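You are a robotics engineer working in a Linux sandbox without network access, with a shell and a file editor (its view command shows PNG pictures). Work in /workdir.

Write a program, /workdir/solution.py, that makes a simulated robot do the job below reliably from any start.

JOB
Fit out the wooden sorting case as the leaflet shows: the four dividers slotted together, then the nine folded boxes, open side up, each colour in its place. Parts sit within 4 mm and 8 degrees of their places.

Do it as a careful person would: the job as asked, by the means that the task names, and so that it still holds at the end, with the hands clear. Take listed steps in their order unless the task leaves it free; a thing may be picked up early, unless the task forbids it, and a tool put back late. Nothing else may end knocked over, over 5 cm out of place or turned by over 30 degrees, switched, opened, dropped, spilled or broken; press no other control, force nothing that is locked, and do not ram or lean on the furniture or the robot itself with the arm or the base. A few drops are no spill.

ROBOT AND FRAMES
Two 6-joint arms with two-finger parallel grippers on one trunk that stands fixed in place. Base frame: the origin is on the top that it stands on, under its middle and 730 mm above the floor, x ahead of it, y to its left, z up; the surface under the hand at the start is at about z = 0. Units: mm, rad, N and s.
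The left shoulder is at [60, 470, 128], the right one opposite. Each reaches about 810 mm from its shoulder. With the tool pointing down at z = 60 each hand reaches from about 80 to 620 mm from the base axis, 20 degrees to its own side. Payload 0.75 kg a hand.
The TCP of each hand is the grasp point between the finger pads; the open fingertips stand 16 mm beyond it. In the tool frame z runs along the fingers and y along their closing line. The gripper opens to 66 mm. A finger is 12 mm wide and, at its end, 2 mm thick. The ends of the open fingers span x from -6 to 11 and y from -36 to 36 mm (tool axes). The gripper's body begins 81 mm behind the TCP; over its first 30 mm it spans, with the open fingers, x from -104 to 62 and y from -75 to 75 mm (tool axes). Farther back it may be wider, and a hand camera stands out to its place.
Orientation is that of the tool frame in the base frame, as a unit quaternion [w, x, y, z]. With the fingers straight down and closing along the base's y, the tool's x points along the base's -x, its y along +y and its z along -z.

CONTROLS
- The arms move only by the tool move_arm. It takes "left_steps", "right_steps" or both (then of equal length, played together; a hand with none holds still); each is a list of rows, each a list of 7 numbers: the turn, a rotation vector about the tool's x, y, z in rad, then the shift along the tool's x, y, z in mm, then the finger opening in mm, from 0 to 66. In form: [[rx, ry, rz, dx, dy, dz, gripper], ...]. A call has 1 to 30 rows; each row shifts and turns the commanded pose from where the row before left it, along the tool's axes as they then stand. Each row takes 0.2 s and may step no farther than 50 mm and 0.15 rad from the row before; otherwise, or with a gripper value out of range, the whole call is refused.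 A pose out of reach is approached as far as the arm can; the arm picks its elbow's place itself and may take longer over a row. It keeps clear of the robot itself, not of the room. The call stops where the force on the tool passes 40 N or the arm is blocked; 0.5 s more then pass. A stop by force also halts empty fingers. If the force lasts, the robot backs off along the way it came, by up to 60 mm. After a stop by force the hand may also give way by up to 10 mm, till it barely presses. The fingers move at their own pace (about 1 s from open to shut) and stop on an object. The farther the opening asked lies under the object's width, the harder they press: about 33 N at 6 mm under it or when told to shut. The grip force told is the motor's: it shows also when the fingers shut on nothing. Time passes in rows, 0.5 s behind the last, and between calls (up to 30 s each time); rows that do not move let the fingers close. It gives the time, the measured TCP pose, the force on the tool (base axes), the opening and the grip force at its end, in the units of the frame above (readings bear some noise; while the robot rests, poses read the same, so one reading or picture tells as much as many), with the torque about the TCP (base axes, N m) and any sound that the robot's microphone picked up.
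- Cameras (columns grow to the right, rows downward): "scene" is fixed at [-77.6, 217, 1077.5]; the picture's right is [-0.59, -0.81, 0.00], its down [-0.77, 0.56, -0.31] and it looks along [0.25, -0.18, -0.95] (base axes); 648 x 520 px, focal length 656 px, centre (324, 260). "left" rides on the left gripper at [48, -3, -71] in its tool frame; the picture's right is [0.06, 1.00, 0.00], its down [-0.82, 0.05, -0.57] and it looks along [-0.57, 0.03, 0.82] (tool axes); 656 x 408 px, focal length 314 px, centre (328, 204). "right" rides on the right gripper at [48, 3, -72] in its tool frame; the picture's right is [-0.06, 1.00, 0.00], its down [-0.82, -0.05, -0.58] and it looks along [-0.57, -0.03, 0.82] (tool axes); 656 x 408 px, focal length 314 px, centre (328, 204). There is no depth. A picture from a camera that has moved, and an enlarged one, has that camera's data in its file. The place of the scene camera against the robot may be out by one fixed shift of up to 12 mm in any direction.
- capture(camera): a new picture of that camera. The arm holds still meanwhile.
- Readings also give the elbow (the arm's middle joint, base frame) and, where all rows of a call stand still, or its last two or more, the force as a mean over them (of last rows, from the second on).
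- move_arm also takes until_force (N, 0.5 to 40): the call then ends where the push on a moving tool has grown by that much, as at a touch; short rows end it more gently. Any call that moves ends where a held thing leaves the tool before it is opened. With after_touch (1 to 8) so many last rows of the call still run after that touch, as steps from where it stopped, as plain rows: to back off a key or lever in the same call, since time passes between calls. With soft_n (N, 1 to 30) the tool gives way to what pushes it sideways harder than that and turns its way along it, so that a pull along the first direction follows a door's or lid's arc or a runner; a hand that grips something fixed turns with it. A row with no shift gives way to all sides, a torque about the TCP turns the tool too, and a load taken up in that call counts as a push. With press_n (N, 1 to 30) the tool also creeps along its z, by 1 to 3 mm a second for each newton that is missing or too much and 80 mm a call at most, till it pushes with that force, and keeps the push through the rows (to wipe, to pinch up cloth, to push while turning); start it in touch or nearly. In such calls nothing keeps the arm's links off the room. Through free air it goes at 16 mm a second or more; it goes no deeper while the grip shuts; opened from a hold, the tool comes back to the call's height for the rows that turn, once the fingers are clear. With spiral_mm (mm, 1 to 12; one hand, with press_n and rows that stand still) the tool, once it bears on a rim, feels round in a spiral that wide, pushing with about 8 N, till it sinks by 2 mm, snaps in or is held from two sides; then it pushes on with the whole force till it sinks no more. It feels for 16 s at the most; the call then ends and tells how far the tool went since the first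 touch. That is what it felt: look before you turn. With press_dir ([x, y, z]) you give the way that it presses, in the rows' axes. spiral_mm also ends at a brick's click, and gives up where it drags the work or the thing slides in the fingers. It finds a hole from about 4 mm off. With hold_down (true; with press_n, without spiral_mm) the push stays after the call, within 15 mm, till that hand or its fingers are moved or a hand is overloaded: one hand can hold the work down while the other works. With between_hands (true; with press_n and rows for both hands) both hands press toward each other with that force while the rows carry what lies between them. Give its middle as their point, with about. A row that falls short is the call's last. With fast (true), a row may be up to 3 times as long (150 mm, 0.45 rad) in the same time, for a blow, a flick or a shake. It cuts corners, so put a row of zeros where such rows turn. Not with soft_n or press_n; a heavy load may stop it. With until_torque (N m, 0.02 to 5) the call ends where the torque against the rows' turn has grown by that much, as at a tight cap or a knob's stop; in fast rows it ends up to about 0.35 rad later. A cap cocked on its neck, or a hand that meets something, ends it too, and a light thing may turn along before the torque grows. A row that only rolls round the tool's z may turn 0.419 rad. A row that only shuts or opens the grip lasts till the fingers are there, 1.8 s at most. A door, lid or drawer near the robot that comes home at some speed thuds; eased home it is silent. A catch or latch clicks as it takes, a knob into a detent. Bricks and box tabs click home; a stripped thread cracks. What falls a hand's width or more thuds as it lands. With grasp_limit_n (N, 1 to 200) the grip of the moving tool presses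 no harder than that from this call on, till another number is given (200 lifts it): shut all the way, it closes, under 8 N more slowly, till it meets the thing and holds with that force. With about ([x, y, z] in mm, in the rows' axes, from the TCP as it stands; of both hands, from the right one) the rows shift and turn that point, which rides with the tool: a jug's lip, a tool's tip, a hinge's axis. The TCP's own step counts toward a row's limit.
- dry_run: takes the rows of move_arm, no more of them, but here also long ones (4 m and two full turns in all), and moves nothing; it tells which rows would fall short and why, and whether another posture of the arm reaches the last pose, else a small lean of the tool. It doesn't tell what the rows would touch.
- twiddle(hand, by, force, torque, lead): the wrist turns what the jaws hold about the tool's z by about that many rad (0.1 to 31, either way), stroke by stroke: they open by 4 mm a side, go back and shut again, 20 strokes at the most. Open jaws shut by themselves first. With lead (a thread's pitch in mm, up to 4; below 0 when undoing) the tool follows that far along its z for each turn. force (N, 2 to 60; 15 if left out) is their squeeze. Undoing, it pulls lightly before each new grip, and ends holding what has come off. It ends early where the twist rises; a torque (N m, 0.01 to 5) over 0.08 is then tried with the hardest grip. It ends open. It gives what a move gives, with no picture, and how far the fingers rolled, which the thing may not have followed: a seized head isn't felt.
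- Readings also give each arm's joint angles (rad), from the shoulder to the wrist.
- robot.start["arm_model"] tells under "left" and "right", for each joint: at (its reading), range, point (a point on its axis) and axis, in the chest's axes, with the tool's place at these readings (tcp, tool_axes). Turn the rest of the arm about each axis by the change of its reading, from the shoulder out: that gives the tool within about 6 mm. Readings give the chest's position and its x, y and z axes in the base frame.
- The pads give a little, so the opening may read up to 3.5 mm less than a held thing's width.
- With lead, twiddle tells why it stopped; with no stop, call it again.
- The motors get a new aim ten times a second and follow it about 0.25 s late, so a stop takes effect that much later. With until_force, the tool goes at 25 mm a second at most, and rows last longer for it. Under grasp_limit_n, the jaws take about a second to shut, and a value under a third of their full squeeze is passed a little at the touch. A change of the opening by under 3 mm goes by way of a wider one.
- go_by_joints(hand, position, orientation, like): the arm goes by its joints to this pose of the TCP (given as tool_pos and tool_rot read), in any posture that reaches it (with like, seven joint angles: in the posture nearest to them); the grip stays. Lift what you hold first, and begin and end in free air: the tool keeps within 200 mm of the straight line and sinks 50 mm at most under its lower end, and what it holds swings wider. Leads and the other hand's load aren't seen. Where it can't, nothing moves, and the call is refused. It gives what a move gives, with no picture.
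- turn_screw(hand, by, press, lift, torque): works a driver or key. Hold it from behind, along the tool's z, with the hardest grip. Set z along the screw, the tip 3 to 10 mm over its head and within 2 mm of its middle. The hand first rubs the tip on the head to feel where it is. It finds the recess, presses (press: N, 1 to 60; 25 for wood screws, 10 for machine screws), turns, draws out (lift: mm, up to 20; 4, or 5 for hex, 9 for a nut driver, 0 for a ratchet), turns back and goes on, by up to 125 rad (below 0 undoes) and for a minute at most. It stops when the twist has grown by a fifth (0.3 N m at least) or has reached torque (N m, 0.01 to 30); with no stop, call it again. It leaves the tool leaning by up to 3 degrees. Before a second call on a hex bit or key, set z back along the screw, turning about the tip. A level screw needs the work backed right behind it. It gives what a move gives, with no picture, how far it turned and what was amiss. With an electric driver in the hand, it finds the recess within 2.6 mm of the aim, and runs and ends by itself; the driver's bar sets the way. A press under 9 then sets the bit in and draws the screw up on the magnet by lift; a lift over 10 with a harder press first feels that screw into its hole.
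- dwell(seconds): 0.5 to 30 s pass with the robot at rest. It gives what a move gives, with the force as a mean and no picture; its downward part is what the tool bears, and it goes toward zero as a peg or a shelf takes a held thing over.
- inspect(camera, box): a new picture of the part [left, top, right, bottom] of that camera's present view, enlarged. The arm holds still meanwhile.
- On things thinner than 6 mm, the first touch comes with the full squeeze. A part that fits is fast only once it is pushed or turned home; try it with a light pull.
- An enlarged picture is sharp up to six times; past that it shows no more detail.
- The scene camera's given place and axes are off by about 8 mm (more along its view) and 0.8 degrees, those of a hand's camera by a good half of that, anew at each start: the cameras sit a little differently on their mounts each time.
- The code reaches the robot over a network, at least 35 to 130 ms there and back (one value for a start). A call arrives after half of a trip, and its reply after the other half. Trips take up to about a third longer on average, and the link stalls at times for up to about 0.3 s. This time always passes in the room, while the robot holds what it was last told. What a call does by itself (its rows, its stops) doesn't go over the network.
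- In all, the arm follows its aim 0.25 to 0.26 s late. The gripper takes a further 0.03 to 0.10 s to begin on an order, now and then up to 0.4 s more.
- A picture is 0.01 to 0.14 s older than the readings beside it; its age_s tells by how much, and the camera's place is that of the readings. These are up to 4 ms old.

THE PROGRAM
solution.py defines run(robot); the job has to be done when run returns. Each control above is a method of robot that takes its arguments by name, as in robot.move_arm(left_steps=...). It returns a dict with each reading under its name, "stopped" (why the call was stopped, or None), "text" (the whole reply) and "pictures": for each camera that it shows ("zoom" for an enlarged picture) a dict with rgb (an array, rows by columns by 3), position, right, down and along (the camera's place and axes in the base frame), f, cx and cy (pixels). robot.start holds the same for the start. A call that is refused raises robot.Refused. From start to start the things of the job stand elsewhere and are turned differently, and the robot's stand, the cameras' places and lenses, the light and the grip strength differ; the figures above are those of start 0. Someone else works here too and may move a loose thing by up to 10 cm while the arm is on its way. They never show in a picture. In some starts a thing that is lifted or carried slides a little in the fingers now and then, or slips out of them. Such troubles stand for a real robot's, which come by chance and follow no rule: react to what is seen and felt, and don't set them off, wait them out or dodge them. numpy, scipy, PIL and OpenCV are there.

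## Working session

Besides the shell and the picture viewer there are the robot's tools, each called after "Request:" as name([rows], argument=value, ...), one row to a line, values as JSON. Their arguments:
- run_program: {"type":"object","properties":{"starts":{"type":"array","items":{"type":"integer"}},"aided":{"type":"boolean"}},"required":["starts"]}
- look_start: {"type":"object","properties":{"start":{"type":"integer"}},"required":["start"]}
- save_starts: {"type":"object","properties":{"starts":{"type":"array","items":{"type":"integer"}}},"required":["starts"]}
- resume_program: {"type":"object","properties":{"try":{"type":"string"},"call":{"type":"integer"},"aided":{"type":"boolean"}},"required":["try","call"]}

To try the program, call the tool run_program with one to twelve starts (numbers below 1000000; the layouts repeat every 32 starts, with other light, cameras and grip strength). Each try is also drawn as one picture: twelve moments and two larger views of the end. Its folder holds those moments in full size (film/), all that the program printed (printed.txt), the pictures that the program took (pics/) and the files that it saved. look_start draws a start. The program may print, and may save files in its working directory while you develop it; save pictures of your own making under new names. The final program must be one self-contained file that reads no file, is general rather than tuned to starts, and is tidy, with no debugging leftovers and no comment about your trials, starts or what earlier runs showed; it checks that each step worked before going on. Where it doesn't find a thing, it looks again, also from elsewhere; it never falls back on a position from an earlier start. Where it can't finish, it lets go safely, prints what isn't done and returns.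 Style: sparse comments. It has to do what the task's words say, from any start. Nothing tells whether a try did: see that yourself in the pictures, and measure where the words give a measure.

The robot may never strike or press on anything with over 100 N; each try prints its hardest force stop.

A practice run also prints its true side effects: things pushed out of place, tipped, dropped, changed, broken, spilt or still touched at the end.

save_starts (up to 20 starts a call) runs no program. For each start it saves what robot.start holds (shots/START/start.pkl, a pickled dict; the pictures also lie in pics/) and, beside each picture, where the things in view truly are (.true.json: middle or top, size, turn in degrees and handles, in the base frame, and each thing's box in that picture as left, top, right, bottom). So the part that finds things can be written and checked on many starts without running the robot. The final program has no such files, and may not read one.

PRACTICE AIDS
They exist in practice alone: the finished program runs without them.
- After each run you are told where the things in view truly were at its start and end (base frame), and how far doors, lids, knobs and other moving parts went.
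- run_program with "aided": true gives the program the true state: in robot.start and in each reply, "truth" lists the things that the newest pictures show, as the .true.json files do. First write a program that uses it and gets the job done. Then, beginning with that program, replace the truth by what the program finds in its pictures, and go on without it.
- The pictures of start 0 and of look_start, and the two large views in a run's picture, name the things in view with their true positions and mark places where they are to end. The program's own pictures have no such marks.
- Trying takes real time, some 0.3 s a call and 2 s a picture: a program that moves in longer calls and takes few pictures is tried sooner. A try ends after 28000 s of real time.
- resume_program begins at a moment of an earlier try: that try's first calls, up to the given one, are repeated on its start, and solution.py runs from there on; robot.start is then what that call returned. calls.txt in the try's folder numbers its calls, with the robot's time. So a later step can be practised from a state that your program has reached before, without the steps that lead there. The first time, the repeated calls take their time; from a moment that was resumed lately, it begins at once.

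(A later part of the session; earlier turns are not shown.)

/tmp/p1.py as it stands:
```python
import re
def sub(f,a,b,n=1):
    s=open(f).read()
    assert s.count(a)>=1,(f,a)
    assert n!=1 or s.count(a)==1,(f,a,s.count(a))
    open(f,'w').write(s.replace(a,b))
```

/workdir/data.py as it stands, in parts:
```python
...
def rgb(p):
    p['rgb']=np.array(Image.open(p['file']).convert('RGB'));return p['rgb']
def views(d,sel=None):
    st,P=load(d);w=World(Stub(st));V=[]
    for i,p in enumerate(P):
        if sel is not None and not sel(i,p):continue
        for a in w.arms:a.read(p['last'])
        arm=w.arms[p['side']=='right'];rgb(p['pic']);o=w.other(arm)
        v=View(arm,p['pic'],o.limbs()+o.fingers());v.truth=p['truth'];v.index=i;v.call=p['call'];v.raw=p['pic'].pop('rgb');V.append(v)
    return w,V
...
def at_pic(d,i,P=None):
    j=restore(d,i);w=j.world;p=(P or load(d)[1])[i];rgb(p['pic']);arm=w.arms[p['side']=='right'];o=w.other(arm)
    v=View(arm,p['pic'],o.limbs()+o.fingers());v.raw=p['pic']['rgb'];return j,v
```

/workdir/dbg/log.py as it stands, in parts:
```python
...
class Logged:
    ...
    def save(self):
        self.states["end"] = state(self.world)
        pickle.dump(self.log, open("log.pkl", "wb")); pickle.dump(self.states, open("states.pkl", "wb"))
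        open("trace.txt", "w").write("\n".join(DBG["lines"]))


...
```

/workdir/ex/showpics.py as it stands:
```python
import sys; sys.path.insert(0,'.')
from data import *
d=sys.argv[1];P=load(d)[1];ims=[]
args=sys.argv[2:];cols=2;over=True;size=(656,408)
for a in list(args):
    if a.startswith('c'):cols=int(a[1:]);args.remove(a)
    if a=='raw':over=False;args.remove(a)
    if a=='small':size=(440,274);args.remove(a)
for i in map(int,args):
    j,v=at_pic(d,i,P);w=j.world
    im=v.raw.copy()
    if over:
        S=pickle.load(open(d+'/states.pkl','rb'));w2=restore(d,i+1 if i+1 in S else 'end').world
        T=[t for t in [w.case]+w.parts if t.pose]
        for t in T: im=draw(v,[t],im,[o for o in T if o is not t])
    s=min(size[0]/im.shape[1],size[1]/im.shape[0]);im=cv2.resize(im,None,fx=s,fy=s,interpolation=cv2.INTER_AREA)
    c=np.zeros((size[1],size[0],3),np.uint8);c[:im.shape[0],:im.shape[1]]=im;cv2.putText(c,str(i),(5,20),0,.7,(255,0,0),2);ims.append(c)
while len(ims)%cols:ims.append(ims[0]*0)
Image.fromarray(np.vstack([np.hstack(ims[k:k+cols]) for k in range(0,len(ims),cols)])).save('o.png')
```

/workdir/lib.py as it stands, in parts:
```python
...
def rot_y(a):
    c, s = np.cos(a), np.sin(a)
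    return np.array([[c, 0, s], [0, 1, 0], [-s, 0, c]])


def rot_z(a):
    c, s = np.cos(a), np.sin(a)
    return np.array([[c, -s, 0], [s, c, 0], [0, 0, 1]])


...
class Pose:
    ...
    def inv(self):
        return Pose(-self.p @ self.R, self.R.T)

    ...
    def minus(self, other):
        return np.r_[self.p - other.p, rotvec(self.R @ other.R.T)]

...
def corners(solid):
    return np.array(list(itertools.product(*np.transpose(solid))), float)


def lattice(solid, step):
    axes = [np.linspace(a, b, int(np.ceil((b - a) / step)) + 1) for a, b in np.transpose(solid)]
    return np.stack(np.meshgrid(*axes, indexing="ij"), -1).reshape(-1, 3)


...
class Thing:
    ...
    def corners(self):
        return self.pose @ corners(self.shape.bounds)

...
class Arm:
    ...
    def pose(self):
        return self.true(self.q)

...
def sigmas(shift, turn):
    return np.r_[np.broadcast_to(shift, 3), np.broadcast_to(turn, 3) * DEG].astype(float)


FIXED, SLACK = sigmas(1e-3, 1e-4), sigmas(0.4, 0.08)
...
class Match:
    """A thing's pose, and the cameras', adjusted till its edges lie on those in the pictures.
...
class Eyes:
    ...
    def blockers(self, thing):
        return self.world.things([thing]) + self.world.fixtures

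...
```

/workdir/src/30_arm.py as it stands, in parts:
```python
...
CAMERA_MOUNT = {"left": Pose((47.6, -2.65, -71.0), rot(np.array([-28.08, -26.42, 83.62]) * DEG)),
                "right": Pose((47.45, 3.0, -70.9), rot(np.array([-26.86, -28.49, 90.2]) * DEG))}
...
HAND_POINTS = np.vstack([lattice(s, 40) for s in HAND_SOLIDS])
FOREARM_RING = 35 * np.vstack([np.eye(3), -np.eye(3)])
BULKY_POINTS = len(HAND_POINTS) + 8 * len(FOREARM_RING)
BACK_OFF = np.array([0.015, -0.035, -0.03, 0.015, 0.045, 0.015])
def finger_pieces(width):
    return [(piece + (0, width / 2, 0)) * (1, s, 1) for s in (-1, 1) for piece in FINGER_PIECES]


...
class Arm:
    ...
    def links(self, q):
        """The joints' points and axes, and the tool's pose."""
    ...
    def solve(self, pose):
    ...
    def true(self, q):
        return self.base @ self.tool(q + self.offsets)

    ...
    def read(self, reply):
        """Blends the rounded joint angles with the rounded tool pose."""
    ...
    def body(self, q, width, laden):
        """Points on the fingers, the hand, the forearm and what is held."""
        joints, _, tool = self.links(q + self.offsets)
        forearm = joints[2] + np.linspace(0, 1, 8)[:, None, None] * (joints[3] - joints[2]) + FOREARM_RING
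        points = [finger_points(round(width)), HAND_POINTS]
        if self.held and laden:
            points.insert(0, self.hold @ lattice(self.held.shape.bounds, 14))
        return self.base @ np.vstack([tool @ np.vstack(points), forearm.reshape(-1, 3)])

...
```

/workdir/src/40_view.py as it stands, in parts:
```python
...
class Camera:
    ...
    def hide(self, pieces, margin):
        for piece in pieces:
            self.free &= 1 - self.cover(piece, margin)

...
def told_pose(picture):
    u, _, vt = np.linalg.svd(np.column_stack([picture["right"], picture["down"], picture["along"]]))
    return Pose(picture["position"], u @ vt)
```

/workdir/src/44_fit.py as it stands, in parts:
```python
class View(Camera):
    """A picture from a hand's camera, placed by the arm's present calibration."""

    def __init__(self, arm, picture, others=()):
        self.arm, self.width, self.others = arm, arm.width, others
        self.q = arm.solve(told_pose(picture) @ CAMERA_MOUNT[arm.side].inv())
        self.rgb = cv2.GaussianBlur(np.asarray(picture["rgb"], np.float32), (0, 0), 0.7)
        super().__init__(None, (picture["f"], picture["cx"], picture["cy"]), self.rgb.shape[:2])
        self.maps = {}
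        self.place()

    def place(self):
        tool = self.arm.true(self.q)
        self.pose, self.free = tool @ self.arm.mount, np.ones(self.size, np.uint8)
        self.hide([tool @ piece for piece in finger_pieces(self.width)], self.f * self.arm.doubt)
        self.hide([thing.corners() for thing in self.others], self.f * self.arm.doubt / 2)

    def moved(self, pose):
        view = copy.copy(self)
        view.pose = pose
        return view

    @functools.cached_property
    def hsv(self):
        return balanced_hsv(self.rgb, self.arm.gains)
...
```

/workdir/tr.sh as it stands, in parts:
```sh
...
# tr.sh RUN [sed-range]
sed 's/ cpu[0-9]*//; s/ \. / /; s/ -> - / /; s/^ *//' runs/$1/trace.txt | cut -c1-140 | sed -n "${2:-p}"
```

View /workdir/o.png

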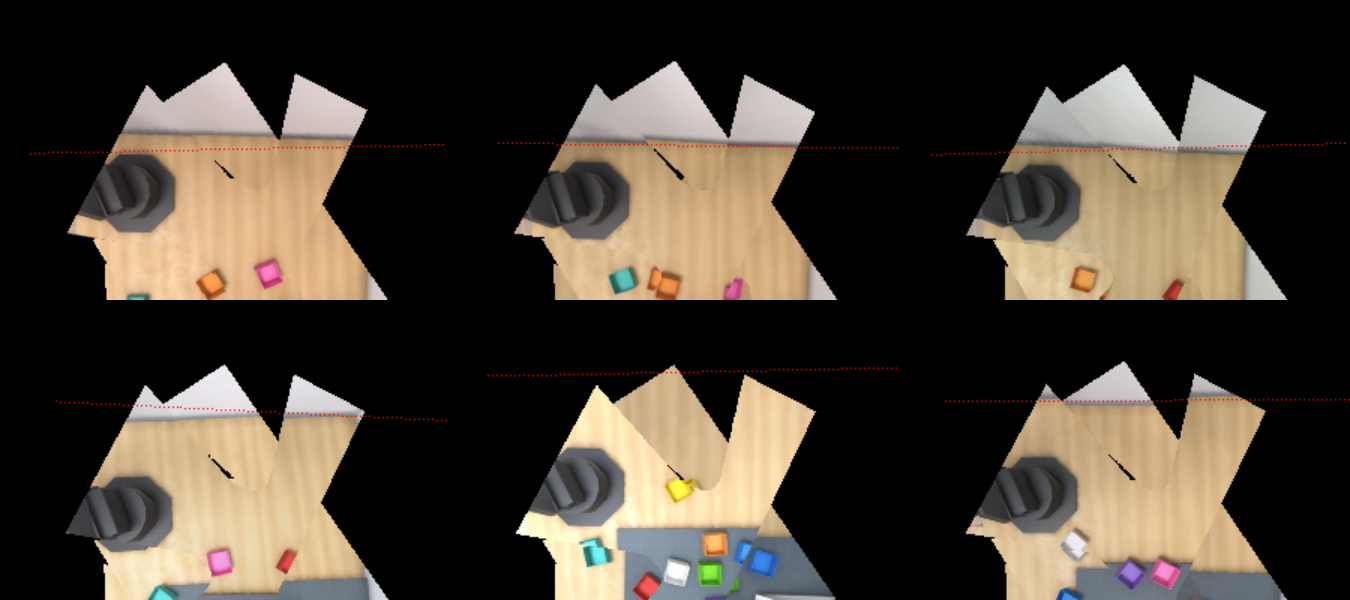

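```bash
cd /workdir && sed -n '282,345p' runs/017_start16/trace.txt | sed 's/ cpu[0-9]*//; s/ \. / /; s/ -> - / /; s/^ *//' | cut -c1-120; python ex/showpics.py runs/017_start16 small c3 100 101 102 113 114 115 && cp o.png o1.png;  python ex/showpics.py runs/017_start8 small c3 59 60 61 && python -c "
from PIL import Image
a=Image.open('o1.png');b=Image.open('o.png');c=Image.new('RGB',(a.width,a.height+b.height));c.paste(a,(0,0));c.paste(b,(0,a.height));c.save('o1.png')"
python - <<'EOF'
import sys; sys.path.insert(0,'.')
from data import *
for d,i in (('017_start16',78),('017_start16',83),('017_start7',51)):
    j,v=at_pic('runs/'+d,i);c=j.world.case
    for first in ((),(9,5)):
        m=Match(c,[v],FIXED,sigmas(3,.4),j.eyes.blockers(c),edges=first+(3,2,1.5));print(d,i,'%.2f'%m.support,m.count,'%.1f'%m.strain,m.views[0].pose.minus(v.pose))
EOF
```

```text
578.1 c337 p99 check_hold left -> True (2.1 -0.1 10.9 y-0.1 t180) in case (30.2 -0.2 33.5 y90.0 t0)
579.6 c339 p100 perch white divider (319.0 56.4 22.5 y1.2 t0) -> True ('s0.86 n82', array([[ 0.1,  0.1, -0. ],       [ 0
579.6 c339 p100 is_home white divider -> True (30.7 0.0 14.0 y90.0 t0)
583.1 c341 p100 slide left (316.4 57.1 116.3 y1.1 t180) 10 [-0.8  0.7 -1.2]
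583.1 c341 p100 > fit white divider
583.1 c341 p100 > pick white divider .
583.1 c341 p100 ! route no hand can get at the white divider
583.1 c341 p100 ! pick no hand can get at the white divider
583.1 c341 p100 > recover white divider
583.1 c341 p100 > seek white divider
583.1 c341 p100 > locate white divider
588.4 c344 p101 track white divider -> False (423.0 74.8 19.1 y92.6 t1) s0.78 n60
588.4 c344 p101 track white divider -> True (426.1 110.1 16.9 y91.1 t0) s0.49 n99
588.4 c344 p101 find white divider -> True (426.1 110.1 16.9 y91.1 t0)
588.4 c344 p101 is_home white divider -> False (-20.8 108.3 8.5 y179.9 t0)
588.4 c344 p101 > pick white divider .
588.4 c344 p101 ! route no hand can get at the white divider
588.4 c344 p101 ! pick no hand can get at the white divider
588.4 c344 p101 > recover white divider
588.4 c344 p101 > seek white divider
588.4 c344 p101 > locate white divider
596.0 c347 p102 track white divider -> False (426.1 110.1 16.9 y91.1 t0) s0.43 n161
596.0 c347 p102 find white divider -> False (426.1 110.1 16.9 y91.1 t0)
599.1 c349 p103 track white divider -> False (426.1 110.1 16.9 y91.1 t0) s0.57 n131
599.1 c349 p103 track white divider -> True (332.2 -4.5 32.5 y5.3 t4) s0.48 n77
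599.1 c349 p103 find white divider -> True (332.2 -4.5 32.5 y5.3 t4)
599.1 c349 p103 is_home white divider -> False (91.9 12.0 23.9 y94.1 t4)
599.1 c349 p103 > pick white divider .
599.1 c349 p103 route white divider -> plan 4.0 left g0.7 open16 (317.6 117.7 22.4 y1.2 t0) 
599.1 c349 p103 > locate white divider left
602.7 c351 p104 track white divider -> False (332.2 -4.5 32.5 y5.3 t4) s0.97 n48
602.7 c351 p104 track white divider -> True (251.4 -261.8 16.4 y3.4 t59) s0.50 n132
602.7 c351 p104 find white divider -> True (251.4 -261.8 16.4 y3.4 t59)
602.7 c351 p104 route white divider -> plan 0.0 right g0.0 open30 - 
605.2 c353 p105 track white divider -> False (251.4 -261.8 16.4 y3.4 t59) s0.12 n92
605.2 c353 p105 find white divider -> False (251.4 -261.8 16.4 y3.4 t59)
605.2 c353 p105 > locate white divider right
608.2 c355 p106 track white divider -> False (251.4 -261.8 16.4 y3.4 t59) s0.12 n158
608.2 c355 p106 find white divider -> False (251.4 -261.8 16.4 y3.4 t59)
612.3 c357 p107 track white divider -> False (251.4 -261.8 16.4 y3.4 t59) s0.38 n118
612.3 c357 p107 find white divider -> False (251.4 -261.8 16.4 y3.4 t59)
615.4 c359 p108 track white divider -> False (251.4 -261.8 16.4 y3.4 t59) s0.32 n115
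615.4 c359 p108 find white divider -> False (251.4 -261.8 16.4 y3.4 t59)
630.4 c366 p111 track white divider -> True (108.7 273.3 0.9 y79.1 t93) s0.74 n182
630.4 c366 p111 find white divider -> True (108.7 273.3 0.9 y79.1 t93)
638.3 c368 p112 track white divider -> True (109.2 274.2 0.5 y79.1 t91) s0.90 n167
638.3 c368 p112 route white divider -> plan 0.1 left g0.0 open30 - 
638.3 c368 p112 > locate white divider left
641.4 c370 p113 track white divider -> True (111.4 274.8 -3.5 y79.4 t77) s0.84 n216
641.4 c370 p113 route white divider -> plan 0.1 left g0.0 open30 - 
645.2 c372 p114 track white divider -> True (110.7 275.0 -2.0 y79.3 t105) s0.84 n348
645.2 c372 p114 route white divider -> plan 0.1 left g0.0 open30 - 
646.1 c374 p115 track white divider -> True (110.4 273.8 -1.6 y79.2 t103) s0.85 n391
648.1 c375 p115 settle left (91.2 220.8 34.7 y79.2 t167) [ 0.4 -0.6 -0.5]
649.8 c376 p115 STOPPED stopped in row 5 (left hand): the force on the tool passed its limit at 46 N (the readings are f
649.8 c376 p115 slide left (96.7 219.7 11.3 y79.2 t167) -> [-2.7 -0.8  8.6]
649.8 c376 p115 ! pick the way to the white divider is blocked: stopped in row 5 (left hand): the force on the tool pass
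649.8 c376 p115 > recover white divider
653.1 c378 p115 slide left (82.2 221.6 84.1 y79.1 t166) 10 [-0.7  1.9 -2.3]
653.1 c378 p115 > seek white divider
653.1 c378 p115 > locate white divider
657.7 c382 p116 track white divider -> True (112.6 273.6 -7.0 y79.0 t106) s0.90 n214
657.7 c382 p116 is_home white divider -> False (-190.9 -201.6 -15.1 y167.7 t106)
657.7 c382 p116 > pick white divider .
017_start16 78 0.72 358 3.9 [ 1.14  2.5   2.81 -0.01  0.01 -0.  ]
017_start16 78 0.73 358 3.9 [ 1.13  2.54  2.83 -0.01  0.01 -0.  ]
017_start16 83 0.73 356 3.7 [ 1.5   2.15  2.58 -0.01  0.01 -0.  ]
017_start16 83 0.73 356 3.6 [ 1.49  2.15  2.58 -0.01  0.01 -0.  ]
017_start7 51 0.68 266 3.3 [ 0.2   2.33 -1.28 -0.01 -0.    0.  ]
017_start7 51 0.72 263 7.7 [ 2.76  3.85 -0.46 -0.02 -0.    0.  ]
```

View /workdir/o1.png

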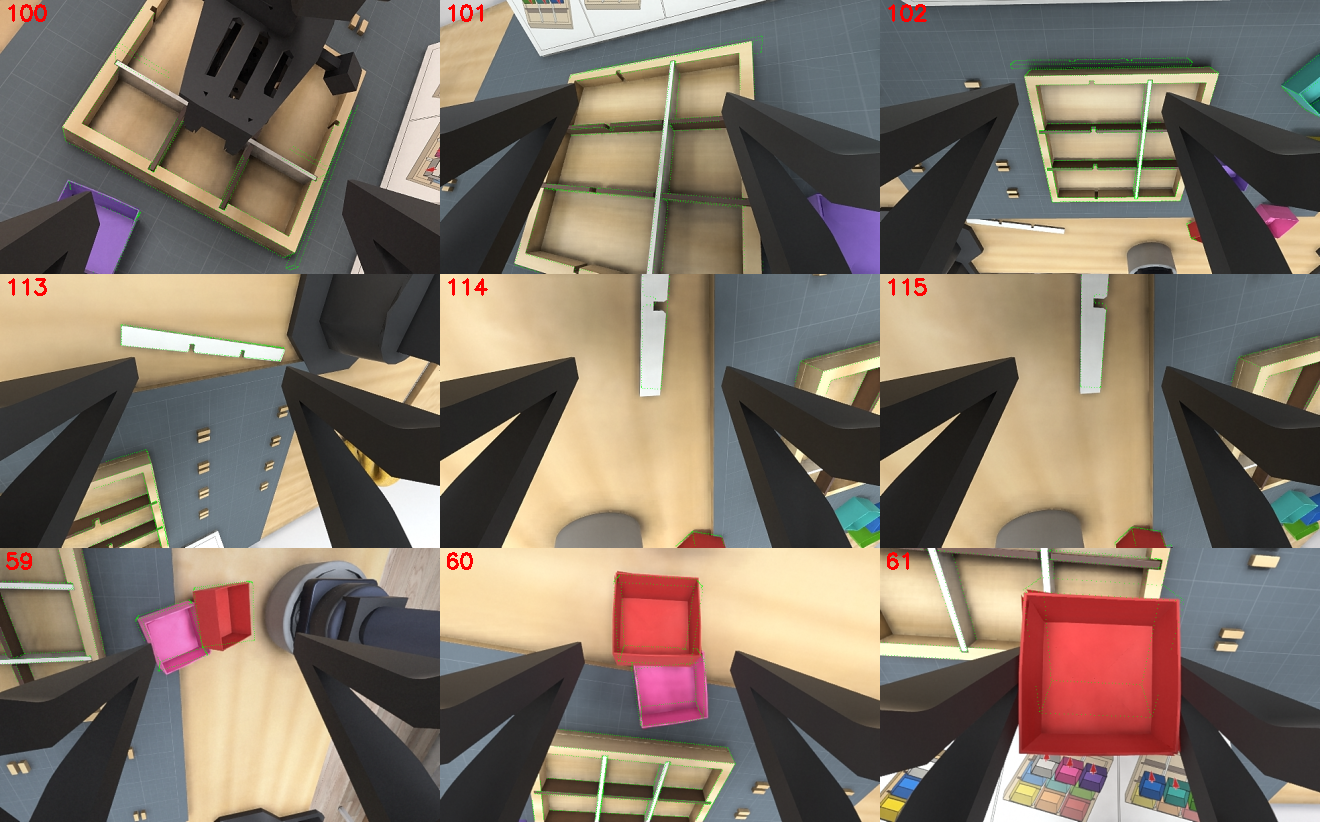

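```bash
cd /workdir && rm -rf src_old3 && cp -r src src_old3 && cat > /tmp/e2.py <<'EOF'
exec(open('/tmp/p1.py').read())
# ---- arm body with the upper arm
sub('src/30_arm.py','''BULKY_POINTS = len(HAND_POINTS) + 8 * len(FOREARM_RING)''','''ELBOW_POINTS = lattice(((-32, -35, 320), (60, 35, 320)), 100)
BULKY_POINTS = len(HAND_POINTS) + 8 * len(FOREARM_RING) + len(ELBOW_POINTS)''')
sub('src/30_arm.py','''        """Points on the fingers, the hand, the forearm and what is held."""
        joints, _, tool = self.links(q + self.offsets)
''','''        """Points on what is held, the fingers, the hand, the forearm and the elbow."""
        q = q + self.offsets
        joints, _, tool = self.links(q)
        elbow = Pose(self.shoulder, rot_z(q[0]) @ rot_y(q[1])) @ ELBOW_POINTS
''')
sub('src/30_arm.py','forearm.reshape(-1, 3)])','forearm.reshape(-1, 3), elbow])')

# ---- views
sub('src/40_view.py','''    return Pose(picture["position"], u @ vt)
''','''    return Pose(picture["position"], u @ vt)


def told_lens(picture):
    return picture["f"], picture["cx"], picture["cy"]


class Scene(Camera):
    """The fixed camera."""

    def __init__(self, picture):
        super().__init__(told_pose(picture), told_lens(picture), np.shape(picture["rgb"])[:2])
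        self.side, self.gains = "scene", np.ones(3)
''')
sub('src/44_fit.py','''    """A picture from a hand's camera, placed by the arm's present calibration."""

    def __init__(self, arm, picture, others=()):
        self.arm, self.width, self.others = arm, arm.width, others
        self.q = arm.solve(told_pose(picture) @ CAMERA_MOUNT[arm.side].inv())
        self.rgb = cv2.GaussianBlur(np.asarray(picture["rgb"], np.float32), (0, 0), 0.7)
        super().__init__(None, (picture["f"], picture["cx"], picture["cy"]), self.rgb.shape[:2])
        self.maps = {}
        self.place()

    def place(self):
        tool = self.arm.true(self.q)
        self.pose, self.free = tool @ self.arm.mount, np.ones(self.size, np.uint8)
        self.hide([tool @ piece for piece in finger_pieces(self.width)], self.f * self.arm.doubt)
        self.hide([thing.corners() for thing in self.others], self.f * self.arm.doubt / 2)
''','''    """A picture with the arms' limbs masked; its owner is the fixed camera or an arm."""

    def __init__(self, owner, picture, limbs):
        self.owner, self.limbs, self.maps = owner, [limb.corners() for limb in limbs], {}
        self.rgb = cv2.GaussianBlur(np.asarray(picture["rgb"], np.float32), (0, 0), 0.7)
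        super().__init__(owner.pose, told_lens(picture), self.rgb.shape[:2])
        self.place()

    def place(self):
        self.hide(self.limbs, self.f * 2 / self.pose.p[2])
''') if 'A picture from a hand' in open('src/44_fit.py').read() else None
EOF
grep -n "class View" src/*; python /tmp/e2.py; git -C /workdir status >/dev/null 2>&1; grep -n "\.arm\b" src/*.py dbg/log.py data.py | cut -c1-170
```

```text
src/44_fit.py:3:class View(Camera):
src/44_fit.py:22:        return balanced_hsv(self.rgb, self.arm.gains)
src/65_calib.py:43:        self.sightings.append((view.arm, view.q, match.pose.inv() @ view.pose, self.weight(match, sigmas(0.3, 0.05))))
src/65_calib.py:46:        self.mounts[match.views[0].arm] = match.views[0].pose, self.weight(match, sigmas(0.15, 0.05))
src/70_eyes.py:97:        view = views[0].moved(CAMERA_MOUNT[views[0].arm.side])
src/80_hands.py:92:        return best if best.arm else None
src/80_hands.py:101:                views = [eyes.locate(part, plan.arm)]
src/80_hands.py:103:            arm, before = plan.arm, part.pose
src/80_hands.py:107:            if not eyes.track(part, [v for v in views if v.arm is arm] + [view]) or not eyes.shows(part, view):
src/90_job.py:275:            pictures.append(eyes.close_up(eyes.locate(world.case, slopes=(58, 44)).arm))
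dbg/log.py:54:    if isinstance(x, Plan): return "plan %.1f %s g%.1f open%d %s" % (x.cost, x.arm.side, x.grasp.cost, x.grasp.opening, brief(x.target))
```

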